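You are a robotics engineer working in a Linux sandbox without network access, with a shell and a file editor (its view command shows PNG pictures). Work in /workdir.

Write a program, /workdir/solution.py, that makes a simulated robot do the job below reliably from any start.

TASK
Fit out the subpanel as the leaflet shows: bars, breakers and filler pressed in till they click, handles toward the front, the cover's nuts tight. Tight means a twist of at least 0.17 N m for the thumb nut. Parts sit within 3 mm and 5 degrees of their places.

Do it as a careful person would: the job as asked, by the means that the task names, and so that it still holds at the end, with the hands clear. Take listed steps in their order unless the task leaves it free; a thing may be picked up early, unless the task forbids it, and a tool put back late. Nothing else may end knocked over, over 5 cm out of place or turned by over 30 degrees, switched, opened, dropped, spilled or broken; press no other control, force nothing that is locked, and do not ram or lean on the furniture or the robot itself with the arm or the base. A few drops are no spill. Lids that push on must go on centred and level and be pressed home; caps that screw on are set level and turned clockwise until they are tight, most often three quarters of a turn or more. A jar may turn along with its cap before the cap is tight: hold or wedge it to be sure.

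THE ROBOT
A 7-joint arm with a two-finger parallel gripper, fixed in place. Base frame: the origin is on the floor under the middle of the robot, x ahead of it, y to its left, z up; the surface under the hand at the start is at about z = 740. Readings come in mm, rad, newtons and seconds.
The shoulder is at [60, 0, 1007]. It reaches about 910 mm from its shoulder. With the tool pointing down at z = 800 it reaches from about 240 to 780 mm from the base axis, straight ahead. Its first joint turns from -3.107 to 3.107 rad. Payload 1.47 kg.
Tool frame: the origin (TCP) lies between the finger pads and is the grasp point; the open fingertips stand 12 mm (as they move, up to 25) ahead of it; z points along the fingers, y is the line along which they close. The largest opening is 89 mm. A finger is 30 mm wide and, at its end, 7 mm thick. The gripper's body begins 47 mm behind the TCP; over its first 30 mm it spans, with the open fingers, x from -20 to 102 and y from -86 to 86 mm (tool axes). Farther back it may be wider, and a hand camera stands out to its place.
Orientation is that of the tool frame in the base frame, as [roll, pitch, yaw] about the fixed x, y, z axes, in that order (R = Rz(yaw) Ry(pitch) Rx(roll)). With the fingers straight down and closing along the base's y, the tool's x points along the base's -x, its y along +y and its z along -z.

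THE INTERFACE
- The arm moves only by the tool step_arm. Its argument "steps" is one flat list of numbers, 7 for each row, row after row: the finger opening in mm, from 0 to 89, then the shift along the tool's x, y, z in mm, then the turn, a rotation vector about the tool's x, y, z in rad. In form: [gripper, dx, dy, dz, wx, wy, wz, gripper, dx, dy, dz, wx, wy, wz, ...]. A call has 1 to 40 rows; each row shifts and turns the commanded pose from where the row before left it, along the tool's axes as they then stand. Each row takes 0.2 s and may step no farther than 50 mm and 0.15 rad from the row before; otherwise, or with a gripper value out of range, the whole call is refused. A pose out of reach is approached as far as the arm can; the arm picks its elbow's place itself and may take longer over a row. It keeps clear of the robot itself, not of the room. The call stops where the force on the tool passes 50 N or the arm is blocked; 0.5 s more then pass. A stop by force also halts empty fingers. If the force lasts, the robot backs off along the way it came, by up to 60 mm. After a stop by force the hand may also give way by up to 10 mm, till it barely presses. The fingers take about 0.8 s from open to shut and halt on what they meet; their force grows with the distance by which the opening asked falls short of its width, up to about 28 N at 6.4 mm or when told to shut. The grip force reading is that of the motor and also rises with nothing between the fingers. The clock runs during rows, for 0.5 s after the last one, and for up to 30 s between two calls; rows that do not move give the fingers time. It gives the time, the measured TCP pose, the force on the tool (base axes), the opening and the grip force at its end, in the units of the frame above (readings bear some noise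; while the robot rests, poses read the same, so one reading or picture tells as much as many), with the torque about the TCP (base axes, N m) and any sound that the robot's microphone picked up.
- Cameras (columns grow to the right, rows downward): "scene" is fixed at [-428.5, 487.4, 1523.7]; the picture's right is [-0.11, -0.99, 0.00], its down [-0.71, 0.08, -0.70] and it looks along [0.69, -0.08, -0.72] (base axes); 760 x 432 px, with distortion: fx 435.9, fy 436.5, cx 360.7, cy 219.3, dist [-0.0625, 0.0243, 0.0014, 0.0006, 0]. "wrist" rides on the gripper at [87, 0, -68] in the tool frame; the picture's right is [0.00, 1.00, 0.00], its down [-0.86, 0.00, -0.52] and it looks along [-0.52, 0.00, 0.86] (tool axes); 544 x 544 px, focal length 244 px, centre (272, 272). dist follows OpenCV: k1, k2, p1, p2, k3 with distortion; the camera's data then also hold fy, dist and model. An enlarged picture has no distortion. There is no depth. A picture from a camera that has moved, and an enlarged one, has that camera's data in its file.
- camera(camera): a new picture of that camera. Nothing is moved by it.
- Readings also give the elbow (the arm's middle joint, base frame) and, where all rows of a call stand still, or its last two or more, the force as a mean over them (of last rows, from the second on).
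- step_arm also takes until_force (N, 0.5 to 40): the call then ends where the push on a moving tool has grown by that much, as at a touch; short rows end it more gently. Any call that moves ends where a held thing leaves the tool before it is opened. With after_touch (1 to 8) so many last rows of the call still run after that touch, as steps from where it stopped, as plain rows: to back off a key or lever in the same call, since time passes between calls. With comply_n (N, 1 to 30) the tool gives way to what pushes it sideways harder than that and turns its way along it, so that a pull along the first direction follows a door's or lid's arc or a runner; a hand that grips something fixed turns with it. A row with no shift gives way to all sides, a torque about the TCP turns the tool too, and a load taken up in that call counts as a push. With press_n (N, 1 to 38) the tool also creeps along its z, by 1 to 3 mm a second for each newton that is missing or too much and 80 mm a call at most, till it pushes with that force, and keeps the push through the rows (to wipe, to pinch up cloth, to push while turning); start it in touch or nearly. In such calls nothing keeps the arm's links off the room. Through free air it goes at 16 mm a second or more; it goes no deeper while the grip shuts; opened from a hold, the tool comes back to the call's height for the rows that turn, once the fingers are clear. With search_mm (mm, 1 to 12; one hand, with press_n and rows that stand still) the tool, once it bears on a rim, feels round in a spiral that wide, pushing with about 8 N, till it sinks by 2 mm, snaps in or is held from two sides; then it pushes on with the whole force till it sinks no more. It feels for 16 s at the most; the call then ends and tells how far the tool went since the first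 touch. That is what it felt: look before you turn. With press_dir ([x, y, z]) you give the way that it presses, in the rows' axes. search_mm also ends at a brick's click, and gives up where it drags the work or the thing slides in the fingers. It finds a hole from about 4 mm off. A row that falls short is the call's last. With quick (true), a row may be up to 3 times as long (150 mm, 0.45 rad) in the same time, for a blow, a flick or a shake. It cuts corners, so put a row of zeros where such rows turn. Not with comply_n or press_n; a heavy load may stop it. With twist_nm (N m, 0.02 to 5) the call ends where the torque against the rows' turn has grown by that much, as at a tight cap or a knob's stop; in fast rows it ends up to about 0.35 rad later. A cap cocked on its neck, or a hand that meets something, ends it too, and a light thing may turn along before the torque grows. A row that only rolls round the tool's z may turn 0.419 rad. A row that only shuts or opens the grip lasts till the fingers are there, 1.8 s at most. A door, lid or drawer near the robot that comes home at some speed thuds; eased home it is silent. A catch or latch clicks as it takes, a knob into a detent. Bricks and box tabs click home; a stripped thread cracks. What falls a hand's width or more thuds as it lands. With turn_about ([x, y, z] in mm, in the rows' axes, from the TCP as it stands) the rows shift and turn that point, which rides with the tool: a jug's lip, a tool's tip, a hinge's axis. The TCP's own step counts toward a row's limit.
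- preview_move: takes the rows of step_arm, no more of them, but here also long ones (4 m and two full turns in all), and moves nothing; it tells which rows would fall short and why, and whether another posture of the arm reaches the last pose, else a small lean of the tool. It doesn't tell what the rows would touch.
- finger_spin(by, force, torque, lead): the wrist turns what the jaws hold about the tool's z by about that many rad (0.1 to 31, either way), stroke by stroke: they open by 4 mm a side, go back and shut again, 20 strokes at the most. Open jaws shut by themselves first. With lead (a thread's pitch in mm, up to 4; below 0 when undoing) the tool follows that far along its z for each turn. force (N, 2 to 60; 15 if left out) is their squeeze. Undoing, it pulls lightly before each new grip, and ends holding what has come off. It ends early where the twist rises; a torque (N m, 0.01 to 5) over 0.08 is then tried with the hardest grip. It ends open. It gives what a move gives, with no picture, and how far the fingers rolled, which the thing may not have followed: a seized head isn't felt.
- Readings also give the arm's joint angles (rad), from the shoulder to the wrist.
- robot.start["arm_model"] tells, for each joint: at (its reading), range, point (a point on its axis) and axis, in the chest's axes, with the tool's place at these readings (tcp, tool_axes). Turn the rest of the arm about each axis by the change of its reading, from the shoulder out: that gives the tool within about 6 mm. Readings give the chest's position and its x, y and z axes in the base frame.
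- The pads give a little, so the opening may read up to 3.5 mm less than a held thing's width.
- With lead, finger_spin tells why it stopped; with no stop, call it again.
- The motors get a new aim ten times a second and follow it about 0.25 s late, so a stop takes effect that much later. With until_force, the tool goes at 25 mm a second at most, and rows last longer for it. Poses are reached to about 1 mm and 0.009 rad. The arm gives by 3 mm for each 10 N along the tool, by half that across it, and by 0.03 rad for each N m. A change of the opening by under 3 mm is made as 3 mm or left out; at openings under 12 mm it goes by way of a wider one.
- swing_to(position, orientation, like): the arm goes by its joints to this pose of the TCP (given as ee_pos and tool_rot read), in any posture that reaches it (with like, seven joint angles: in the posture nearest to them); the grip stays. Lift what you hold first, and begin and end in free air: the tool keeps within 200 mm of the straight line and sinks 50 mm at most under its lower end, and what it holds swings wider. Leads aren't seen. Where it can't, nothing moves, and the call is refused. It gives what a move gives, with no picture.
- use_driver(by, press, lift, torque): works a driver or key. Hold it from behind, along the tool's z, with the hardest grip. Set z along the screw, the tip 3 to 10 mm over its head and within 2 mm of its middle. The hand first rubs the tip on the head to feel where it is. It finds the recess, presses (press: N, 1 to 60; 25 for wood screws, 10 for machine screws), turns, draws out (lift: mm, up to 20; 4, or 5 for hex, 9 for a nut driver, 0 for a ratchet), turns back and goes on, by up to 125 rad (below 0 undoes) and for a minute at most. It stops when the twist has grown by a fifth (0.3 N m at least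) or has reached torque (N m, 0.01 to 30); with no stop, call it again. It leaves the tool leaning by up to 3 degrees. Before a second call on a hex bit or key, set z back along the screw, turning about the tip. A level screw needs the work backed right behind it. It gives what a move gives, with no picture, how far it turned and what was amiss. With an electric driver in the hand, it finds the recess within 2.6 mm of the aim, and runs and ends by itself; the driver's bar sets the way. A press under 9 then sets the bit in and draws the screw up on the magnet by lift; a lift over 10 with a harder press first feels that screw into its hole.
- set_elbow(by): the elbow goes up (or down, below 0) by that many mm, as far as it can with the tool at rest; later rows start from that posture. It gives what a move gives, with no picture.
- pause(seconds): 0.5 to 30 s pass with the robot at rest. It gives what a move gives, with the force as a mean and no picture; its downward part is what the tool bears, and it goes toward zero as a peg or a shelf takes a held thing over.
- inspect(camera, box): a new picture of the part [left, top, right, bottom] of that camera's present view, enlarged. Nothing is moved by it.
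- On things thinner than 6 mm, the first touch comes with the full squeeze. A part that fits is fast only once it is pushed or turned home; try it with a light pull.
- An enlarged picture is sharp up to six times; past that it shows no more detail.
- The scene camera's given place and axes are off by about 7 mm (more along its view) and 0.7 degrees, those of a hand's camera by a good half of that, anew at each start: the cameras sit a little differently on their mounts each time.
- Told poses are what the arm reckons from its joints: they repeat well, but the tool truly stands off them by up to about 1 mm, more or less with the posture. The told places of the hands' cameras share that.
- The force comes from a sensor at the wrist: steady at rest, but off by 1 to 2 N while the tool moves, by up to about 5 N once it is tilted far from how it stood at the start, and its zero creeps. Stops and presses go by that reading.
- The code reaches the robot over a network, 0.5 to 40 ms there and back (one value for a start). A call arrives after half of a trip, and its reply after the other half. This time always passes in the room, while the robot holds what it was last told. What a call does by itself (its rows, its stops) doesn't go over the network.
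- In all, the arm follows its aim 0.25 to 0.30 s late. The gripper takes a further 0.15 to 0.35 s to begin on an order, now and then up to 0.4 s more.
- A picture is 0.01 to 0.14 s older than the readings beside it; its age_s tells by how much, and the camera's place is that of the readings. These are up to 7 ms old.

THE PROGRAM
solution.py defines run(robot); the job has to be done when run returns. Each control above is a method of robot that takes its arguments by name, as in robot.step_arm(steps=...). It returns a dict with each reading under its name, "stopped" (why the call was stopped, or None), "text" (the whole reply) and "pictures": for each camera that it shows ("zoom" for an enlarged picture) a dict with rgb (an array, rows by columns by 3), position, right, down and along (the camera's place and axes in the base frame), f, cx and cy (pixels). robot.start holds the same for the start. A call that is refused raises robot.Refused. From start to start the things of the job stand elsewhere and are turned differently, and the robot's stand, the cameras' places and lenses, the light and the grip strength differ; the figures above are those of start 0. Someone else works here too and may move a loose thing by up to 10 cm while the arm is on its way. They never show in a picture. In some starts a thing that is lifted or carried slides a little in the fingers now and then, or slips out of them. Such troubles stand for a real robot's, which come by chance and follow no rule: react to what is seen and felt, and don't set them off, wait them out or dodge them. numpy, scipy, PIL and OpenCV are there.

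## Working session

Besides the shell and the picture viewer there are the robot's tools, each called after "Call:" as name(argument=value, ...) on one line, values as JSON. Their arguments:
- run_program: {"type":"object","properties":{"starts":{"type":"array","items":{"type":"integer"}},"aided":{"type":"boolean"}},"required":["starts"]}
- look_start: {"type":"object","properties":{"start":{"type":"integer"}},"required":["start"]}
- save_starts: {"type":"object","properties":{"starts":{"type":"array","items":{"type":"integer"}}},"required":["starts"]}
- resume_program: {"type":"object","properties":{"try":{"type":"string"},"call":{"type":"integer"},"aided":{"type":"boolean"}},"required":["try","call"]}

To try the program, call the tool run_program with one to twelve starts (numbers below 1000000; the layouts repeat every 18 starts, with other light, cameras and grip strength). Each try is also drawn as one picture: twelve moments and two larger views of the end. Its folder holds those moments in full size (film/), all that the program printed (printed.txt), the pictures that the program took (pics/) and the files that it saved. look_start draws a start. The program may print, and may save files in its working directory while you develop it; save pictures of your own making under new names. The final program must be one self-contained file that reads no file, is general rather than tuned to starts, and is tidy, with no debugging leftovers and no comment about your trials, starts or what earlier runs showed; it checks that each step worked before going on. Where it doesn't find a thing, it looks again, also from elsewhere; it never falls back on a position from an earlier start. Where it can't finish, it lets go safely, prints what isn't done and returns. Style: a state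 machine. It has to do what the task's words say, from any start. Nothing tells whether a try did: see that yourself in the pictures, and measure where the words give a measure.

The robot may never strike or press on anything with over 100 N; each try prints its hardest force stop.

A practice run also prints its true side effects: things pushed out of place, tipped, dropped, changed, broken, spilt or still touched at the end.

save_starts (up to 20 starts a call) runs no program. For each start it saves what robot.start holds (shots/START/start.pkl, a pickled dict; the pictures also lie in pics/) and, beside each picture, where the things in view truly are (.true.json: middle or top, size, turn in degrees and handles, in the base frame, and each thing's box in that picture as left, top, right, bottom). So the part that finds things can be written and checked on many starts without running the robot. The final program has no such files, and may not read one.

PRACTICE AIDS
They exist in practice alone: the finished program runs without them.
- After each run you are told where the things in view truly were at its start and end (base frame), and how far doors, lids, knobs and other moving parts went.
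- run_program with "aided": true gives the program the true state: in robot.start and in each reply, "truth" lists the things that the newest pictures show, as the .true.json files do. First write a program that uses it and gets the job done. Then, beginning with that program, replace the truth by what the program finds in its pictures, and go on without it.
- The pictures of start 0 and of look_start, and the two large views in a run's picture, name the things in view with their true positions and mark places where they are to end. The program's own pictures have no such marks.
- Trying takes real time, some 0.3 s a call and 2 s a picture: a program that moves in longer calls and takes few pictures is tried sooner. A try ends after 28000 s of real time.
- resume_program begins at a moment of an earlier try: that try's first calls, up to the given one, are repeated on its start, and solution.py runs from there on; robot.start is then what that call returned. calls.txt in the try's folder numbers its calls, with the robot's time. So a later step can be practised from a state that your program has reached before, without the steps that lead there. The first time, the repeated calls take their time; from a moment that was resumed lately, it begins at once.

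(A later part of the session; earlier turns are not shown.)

Call:
run_program(starts=[103,104,105,106,107])

```text
start 103: the program ran to its end; ended at 1643 s after 1093 calls; force stops 0; side effects: none; picture: runs/054_start103/film.png
truly, at the start (base frame, mm): panel cover middle [251.0, 598.0, 769.0], turned -135.0 degrees; terminal bar middle [365.0, 311.0, 749.0], turned -26.0 degrees; terminal bar middle [423.0, 212.0, 745.0], turned 102.0 degrees; double breaker middle [848.0, 198.0, 774.0], turned -57.0 degrees; arc fault breaker middle [581.0, 236.0, 752.0], turned -69.0 degrees; single breaker middle [747.0, 289.0, 774.0], turned -35.0 degrees; ground fault breaker middle [698.0, 143.0, 774.0], turned -53.0 degrees; single breaker middle [604.0, 146.0, 774.0], turned -43.0 degrees; arc fault breaker middle [679.0, 339.0, 774.0], turned -45.0 degrees; filler plate middle [733.0, 62.0, 750.0], turned 28.0 degrees; thumb nut middle [660.0, 199.0, 747.0], turned -67.0 degrees; thumb nut middle [555.0, 62.0, 747.0], turned 128.0 degrees
truly, at the end (base frame, mm): panel cover middle [481.0, 410.0, 821.0], turned -45.0 degrees; double breaker middle [445.0, 482.0, 796.0], turned -45.0 degrees; arc fault breaker middle [544.0, 384.0, 796.0], turned -45.0 degrees; single breaker middle [526.0, 402.0, 796.0], turned -44.0 degrees; ground fault breaker middle [508.0, 420.0, 796.0], turned -45.0 degrees; single breaker middle [490.0, 437.0, 796.0], turned -45.0 degrees; arc fault breaker middle [472.0, 455.0, 796.0], turned -45.0 degrees; filler plate middle [563.0, 365.0, 817.0], turned 135.0 degrees; thumb nut middle [561.0, 316.0, 819.0], turned -65.0 degrees; thumb nut middle [387.0, 490.0, 819.0], turned 139.0 degrees; subpanel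 leaflet middle [568.0, 730.0, 873.0], turned -33.0 degrees
Done: left terminal bar
Done: right terminal bar
Setback in take: the hand met something on its way to the double breaker
Done: double breaker in slot 1-2
Done: arc fault breaker in slot 3
Done: arc fault breaker in slot 7
Done: single breaker in slot 4
Done: ground fault breaker in slot 5
Done: single breaker in slot 6
Done: cover
Done: left thumb nut
Done: right thumb nut
Done: filler in slot 8
The subpanel is fitted out.

start 104: the program ran to its end; ended at 1314 s after 918 calls; force stops 0; side effects: none; picture: runs/054_start104/film.png
truly, at the start (base frame, mm): panel cover middle [145.0, 704.0, 769.0], turned -135.0 degrees; terminal bar middle [158.0, 450.0, 749.0], turned -75.0 degrees; terminal bar middle [336.0, 304.0, 745.0], turned -129.0 degrees; double breaker middle [697.0, 233.0, 774.0], turned -32.0 degrees; arc fault breaker middle [478.0, 300.0, 774.0], turned -52.0 degrees; single breaker middle [646.0, 380.0, 774.0], turned -48.0 degrees; ground fault breaker middle [491.0, 164.0, 774.0], turned -37.0 degrees; single breaker middle [576.0, 243.0, 774.0], turned -33.0 degrees; arc fault breaker middle [573.0, 406.0, 774.0], turned -17.0 degrees; filler plate middle [455.0, 340.0, 750.0], turned -51.0 degrees; thumb nut middle [385.0, 235.0, 747.0], turned 38.0 degrees; thumb nut middle [444.0, 230.0, 747.0], turned -57.0 degrees
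truly, at the end (base frame, mm): panel cover middle [375.0, 516.0, 821.0], turned -45.0 degrees; double breaker middle [339.0, 588.0, 796.0], turned -45.0 degrees; arc fault breaker middle [366.0, 562.0, 796.0], turned -45.0 degrees; single breaker middle [420.0, 508.0, 796.0], turned -45.0 degrees; ground fault breaker middle [402.0, 526.0, 796.0], turned -45.0 degrees; single breaker middle [384.0, 544.0, 796.0], turned -45.0 degrees; arc fault breaker middle [438.0, 490.0, 796.0], turned -45.0 degrees; filler plate middle [457.0, 471.0, 817.0], turned -45.0 degrees; thumb nut middle [281.0, 596.0, 819.0], turned 48.0 degrees; thumb nut middle [455.0, 422.0, 819.0], turned -82.0 degrees; subpanel leaflet middle [458.0, 827.0, 873.0], turned -31.0 degrees
Done: left terminal bar
Done: right terminal bar
Done: double breaker in slot 1-2
Done: arc fault breaker in slot 3
Done: arc fault breaker in slot 7
Done: single breaker in slot 4
Done: ground fault breaker in slot 5
Done: single breaker in slot 6
Done: cover
Done: left thumb nut
Done: right thumb nut
Done: filler in slot 8
The subpanel is fitted out.

start 105: the program ran to its end; ended at 1381 s after 955 calls; force stops 0; side effects: none; picture: runs/054_start105/film.png
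truly, at the start (base frame, mm): panel cover middle [145.0, 633.0, 769.0], turned -135.0 degrees; terminal bar middle [226.0, 346.0, 749.0], turned -72.0 degrees; terminal bar middle [317.0, 290.0, 749.0], turned -47.0 degrees; double breaker middle [722.0, 250.0, 765.0], turned -84.0 degrees; arc fault breaker middle [454.0, 239.0, 774.0], turned -56.0 degrees; single breaker middle [645.0, 336.0, 774.0], turned -47.0 degrees; ground fault breaker middle [507.0, 87.0, 774.0], turned -15.0 degrees; single breaker middle [564.0, 199.0, 752.0], turned -44.0 degrees; arc fault breaker middle [608.0, 374.0, 774.0], turned -36.0 degrees; filler plate middle [580.0, 31.0, 750.0], turned -169.0 degrees; thumb nut middle [357.0, 211.0, 747.0], turned 29.0 degrees; thumb nut middle [384.0, 157.0, 747.0], turned 44.0 degrees
truly, at the end (base frame, mm): panel cover middle [374.0, 446.0, 821.0], turned -45.0 degrees; double breaker middle [339.0, 518.0, 796.0], turned -45.0 degrees; arc fault breaker middle [366.0, 491.0, 796.0], turned -45.0 degrees; single breaker middle [384.0, 473.0, 796.0], turned -45.0 degrees; ground fault breaker middle [402.0, 455.0, 796.0], turned -45.0 degrees; single breaker middle [420.0, 437.0, 796.0], turned -45.0 degrees; arc fault breaker middle [438.0, 419.0, 796.0], turned -45.0 degrees; filler plate middle [456.0, 401.0, 817.0], turned -45.0 degrees; thumb nut middle [455.0, 351.0, 819.0], turned -79.0 degrees; thumb nut middle [281.0, 525.0, 819.0], turned 52.0 degrees; subpanel leaflet middle [516.0, 730.0, 873.0], turned -43.0 degrees
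Done: left terminal bar
Done: right terminal bar
Done: double breaker in slot 1-2
Done: arc fault breaker in slot 3
Done: arc fault breaker in slot 7
Done: single breaker in slot 4
Done: ground fault breaker in slot 5
Done: single breaker in slot 6
Done: cover
Done: left thumb nut
Done: right thumb nut
Done: filler in slot 8
The subpanel is fitted out.

start 106: the program ran to its end; ended at 1508 s after 1011 calls; force stops 0; side effects: none; picture: runs/054_start106/film.png
truly, at the start (base frame, mm): panel cover middle [216.0, 562.0, 769.0], turned -135.0 degrees; terminal bar middle [244.0, 347.0, 749.0], turned -62.0 degrees; terminal bar middle [367.0, 259.0, 749.0], turned -45.0 degrees; double breaker middle [754.0, 181.0, 765.0], turned -48.0 degrees; arc fault breaker middle [564.0, 180.0, 774.0], turned -71.0 degrees; single breaker middle [686.0, 223.0, 774.0], turned -45.0 degrees; ground fault breaker middle [723.0, 78.0, 774.0], turned -52.0 degrees; single breaker middle [607.0, 120.0, 774.0], turned -42.0 degrees; arc fault breaker middle [675.0, 279.0, 774.0], turned -40.0 degrees; filler plate middle [586.0, 10.0, 750.0], turned -133.0 degrees; thumb nut middle [481.0, 111.0, 747.0], turned -31.0 degrees; thumb nut middle [523.0, 93.0, 747.0], turned -42.0 degrees
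truly, at the end (base frame, mm): panel cover middle [446.0, 375.0, 821.0], turned -45.0 degrees; double breaker middle [410.0, 447.0, 796.0], turned -45.0 degrees; arc fault breaker middle [437.0, 420.0, 796.0], turned -45.0 degrees; single breaker middle [491.0, 366.0, 796.0], turned -45.0 degrees; ground fault breaker middle [473.0, 384.0, 796.0], turned -45.0 degrees; single breaker middle [455.0, 402.0, 796.0], turned -45.0 degrees; arc fault breaker middle [509.0, 348.0, 796.0], turned -46.0 degrees; filler plate middle [528.0, 330.0, 817.0], turned -45.0 degrees; thumb nut middle [351.0, 455.0, 819.0], turned -24.0 degrees; thumb nut middle [525.0, 281.0, 819.0], turned -31.0 degrees; subpanel leaflet middle [556.0, 690.0, 873.0], turned -57.0 degrees
Done: left terminal bar
Done: right terminal bar
Done: double breaker in slot 1-2
Done: arc fault breaker in slot 3
Done: arc fault breaker in slot 7
Done: single breaker in slot 4
Done: ground fault breaker in slot 5
Setback in carry: the thing slipped out of the fingers
Done: single breaker in slot 6
Done: cover
Done: left thumb nut
Done: right thumb nut
Done: filler in slot 8
The subpanel is fitted out.

start 107: the program ran to its end; ended at 1376 s after 941 calls; force stops 0; side effects: none; picture: runs/054_start107/film.png
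truly, at the start (base frame, mm): panel cover middle [123.0, 716.0, 769.0], turned 12.0 degrees; terminal bar middle [190.0, 474.0, 749.0], turned -11.0 degrees; terminal bar middle [285.0, 336.0, 745.0], turned 134.0 degrees; double breaker middle [707.0, 316.0, 774.0], turned -22.0 degrees; arc fault breaker middle [463.0, 321.0, 774.0], turned -40.0 degrees; single breaker middle [654.0, 372.0, 774.0], turned -40.0 degrees; ground fault breaker middle [565.0, 208.0, 774.0], turned -45.0 degrees; single breaker middle [558.0, 344.0, 774.0], turned -44.0 degrees; arc fault breaker middle [594.0, 450.0, 774.0], turned -13.0 degrees; filler plate middle [633.0, 177.0, 750.0], turned -3.0 degrees; thumb nut middle [480.0, 248.0, 747.0], turned -120.0 degrees; thumb nut middle [402.0, 213.0, 747.0], turned -63.0 degrees
truly, at the end (base frame, mm): panel cover middle [375.0, 517.0, 821.0], turned -45.0 degrees; double breaker middle [339.0, 588.0, 796.0], turned -45.0 degrees; arc fault breaker middle [366.0, 562.0, 796.0], turned -45.0 degrees; single breaker middle [420.0, 508.0, 796.0], turned -45.0 degrees; ground fault breaker middle [402.0, 526.0, 796.0], turned -45.0 degrees; single breaker middle [384.0, 544.0, 796.0], turned -45.0 degrees; arc fault breaker middle [438.0, 490.0, 796.0], turned -45.0 degrees; filler plate middle [457.0, 471.0, 817.0], turned -45.0 degrees; thumb nut middle [455.0, 422.0, 819.0], turned -124.0 degrees; thumb nut middle [281.0, 596.0, 819.0], turned -60.0 degrees; subpanel leaflet middle [500.0, 808.0, 873.0], turned -56.0 degrees
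Done: left terminal bar
Done: right terminal bar
Done: double breaker in slot 1-2
Done: arc fault breaker in slot 3
Done: arc fault breaker in slot 7
Done: single breaker in slot 4
Done: ground fault breaker in slot 5
Done: single breaker in slot 6
Done: cover
Done: left thumb nut
Done: right thumb nut
Done: filler in slot 8
The subpanel is fitted out.
```

```bash
cd /workdir; md5sum solution.py runs/05[34]_start*/solution.py | awk '{print $1}' | sort | uniq -c; grep -h Setback runs/05[34]_start*/printed.txt | sort | uniq -c; python - <<'EOF'
import glob,cv2,numpy as np
ims=[]
for d in sorted(glob.glob('runs/05[34]_start*'),key=lambda d:int(d.split('start')[1])):
    f=sorted(glob.glob(d+'/pics/*_zoom.png'),key=lambda f:int(f.split('/')[-1].split('_')[0]))[-1]
    im=cv2.resize(cv2.imread(f),(330,330),interpolation=cv2.INTER_AREA); cv2.putText(im,d.split('_')[1],(4,18),0,0.6,(0,0,255),2); ims.append(im)
cv2.imwrite('/tmp/ends.png',np.vstack([np.hstack(ims[:5]),np.hstack(ims[5:])]))
EOF
```

```text
     11 0e6600664c27f50601451e53f161e386
      2 Setback in carry: the thing slipped out of the fingers
      2 Setback in lift: the thing slipped out of the fingers
      1 Setback in set_down: the thing slipped out of the fingers
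      2 Setback in take: the hand met something on its way to the double breaker
```

View /tmp/ends.png

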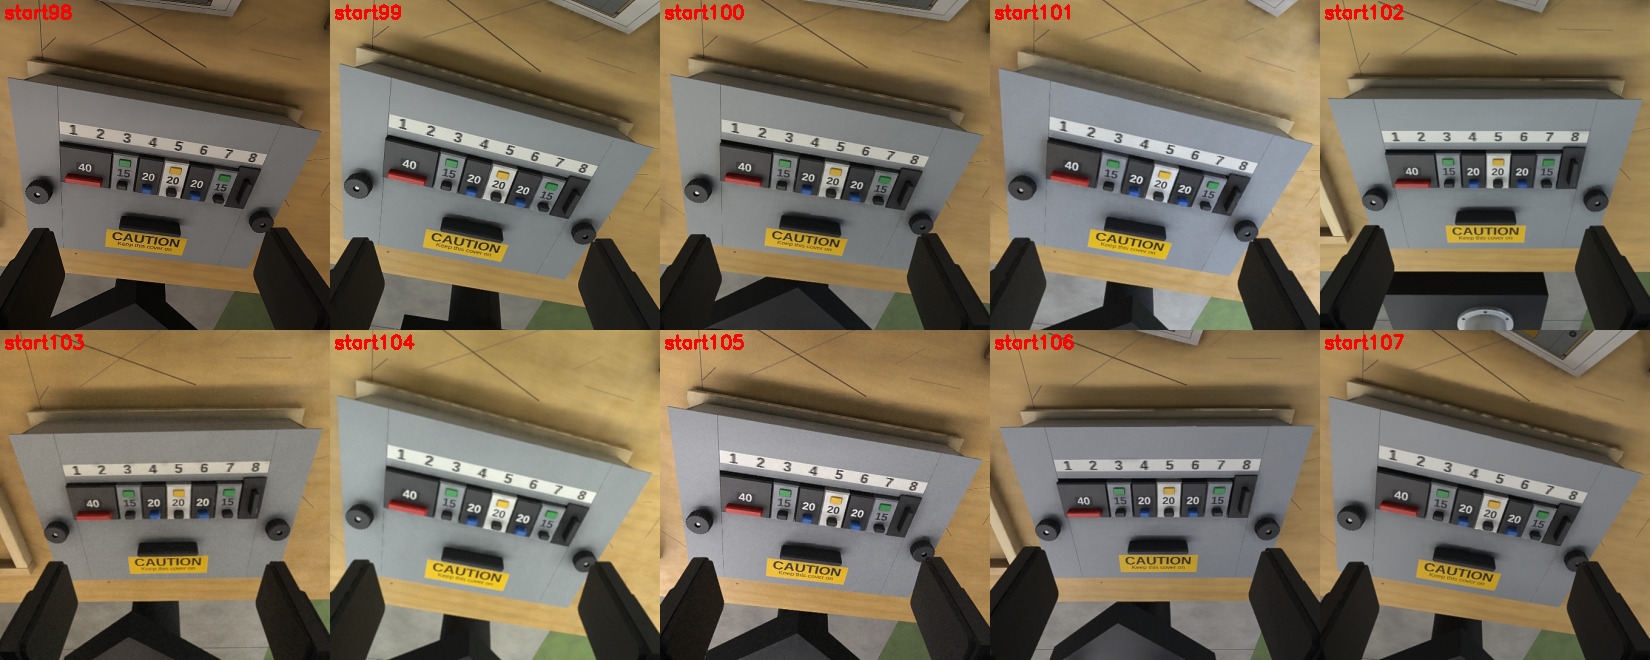

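View /workdir/runs/054_start106/film.png

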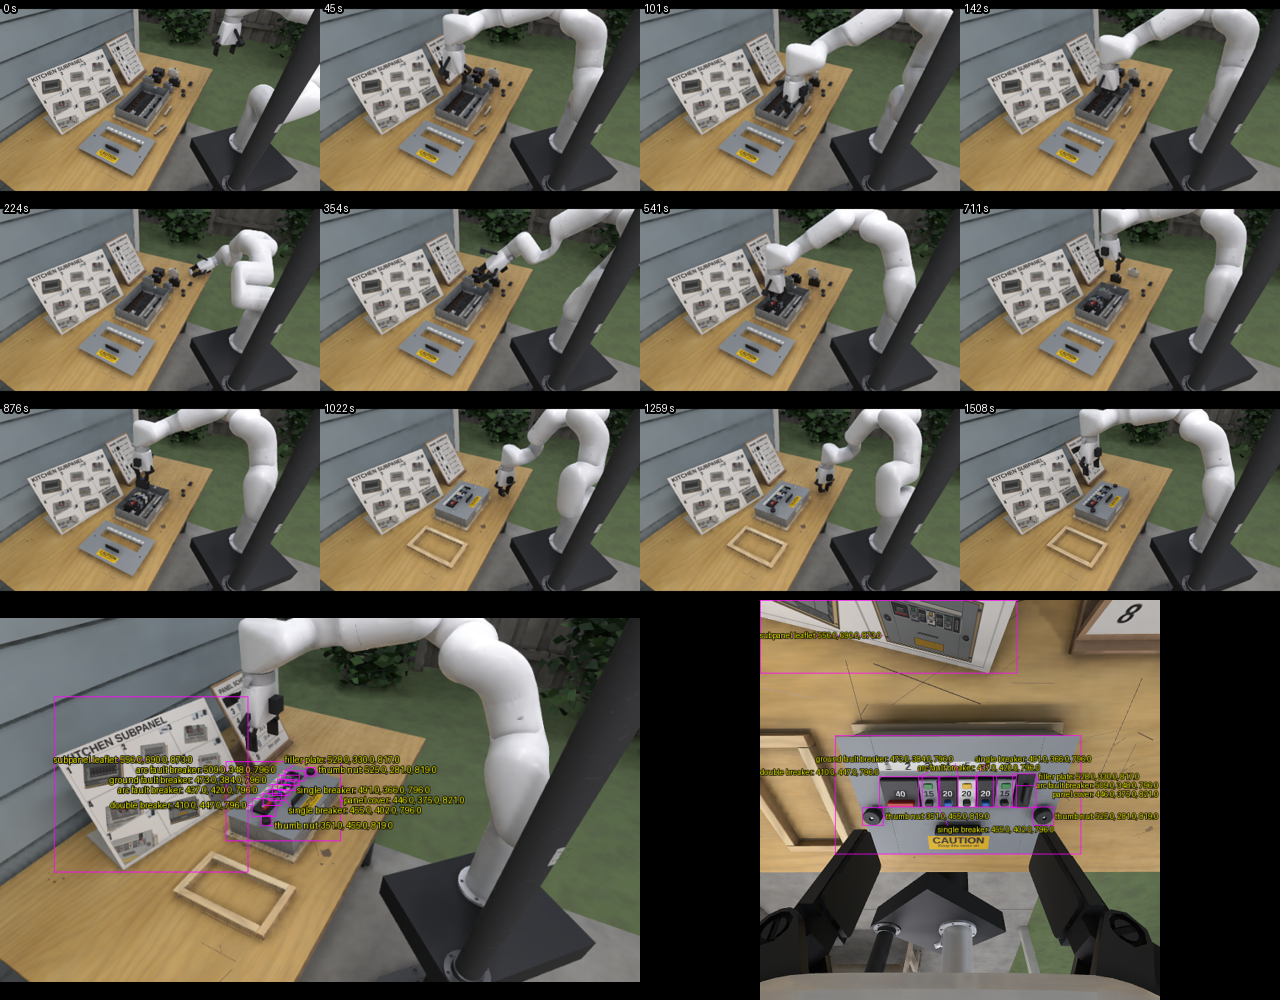

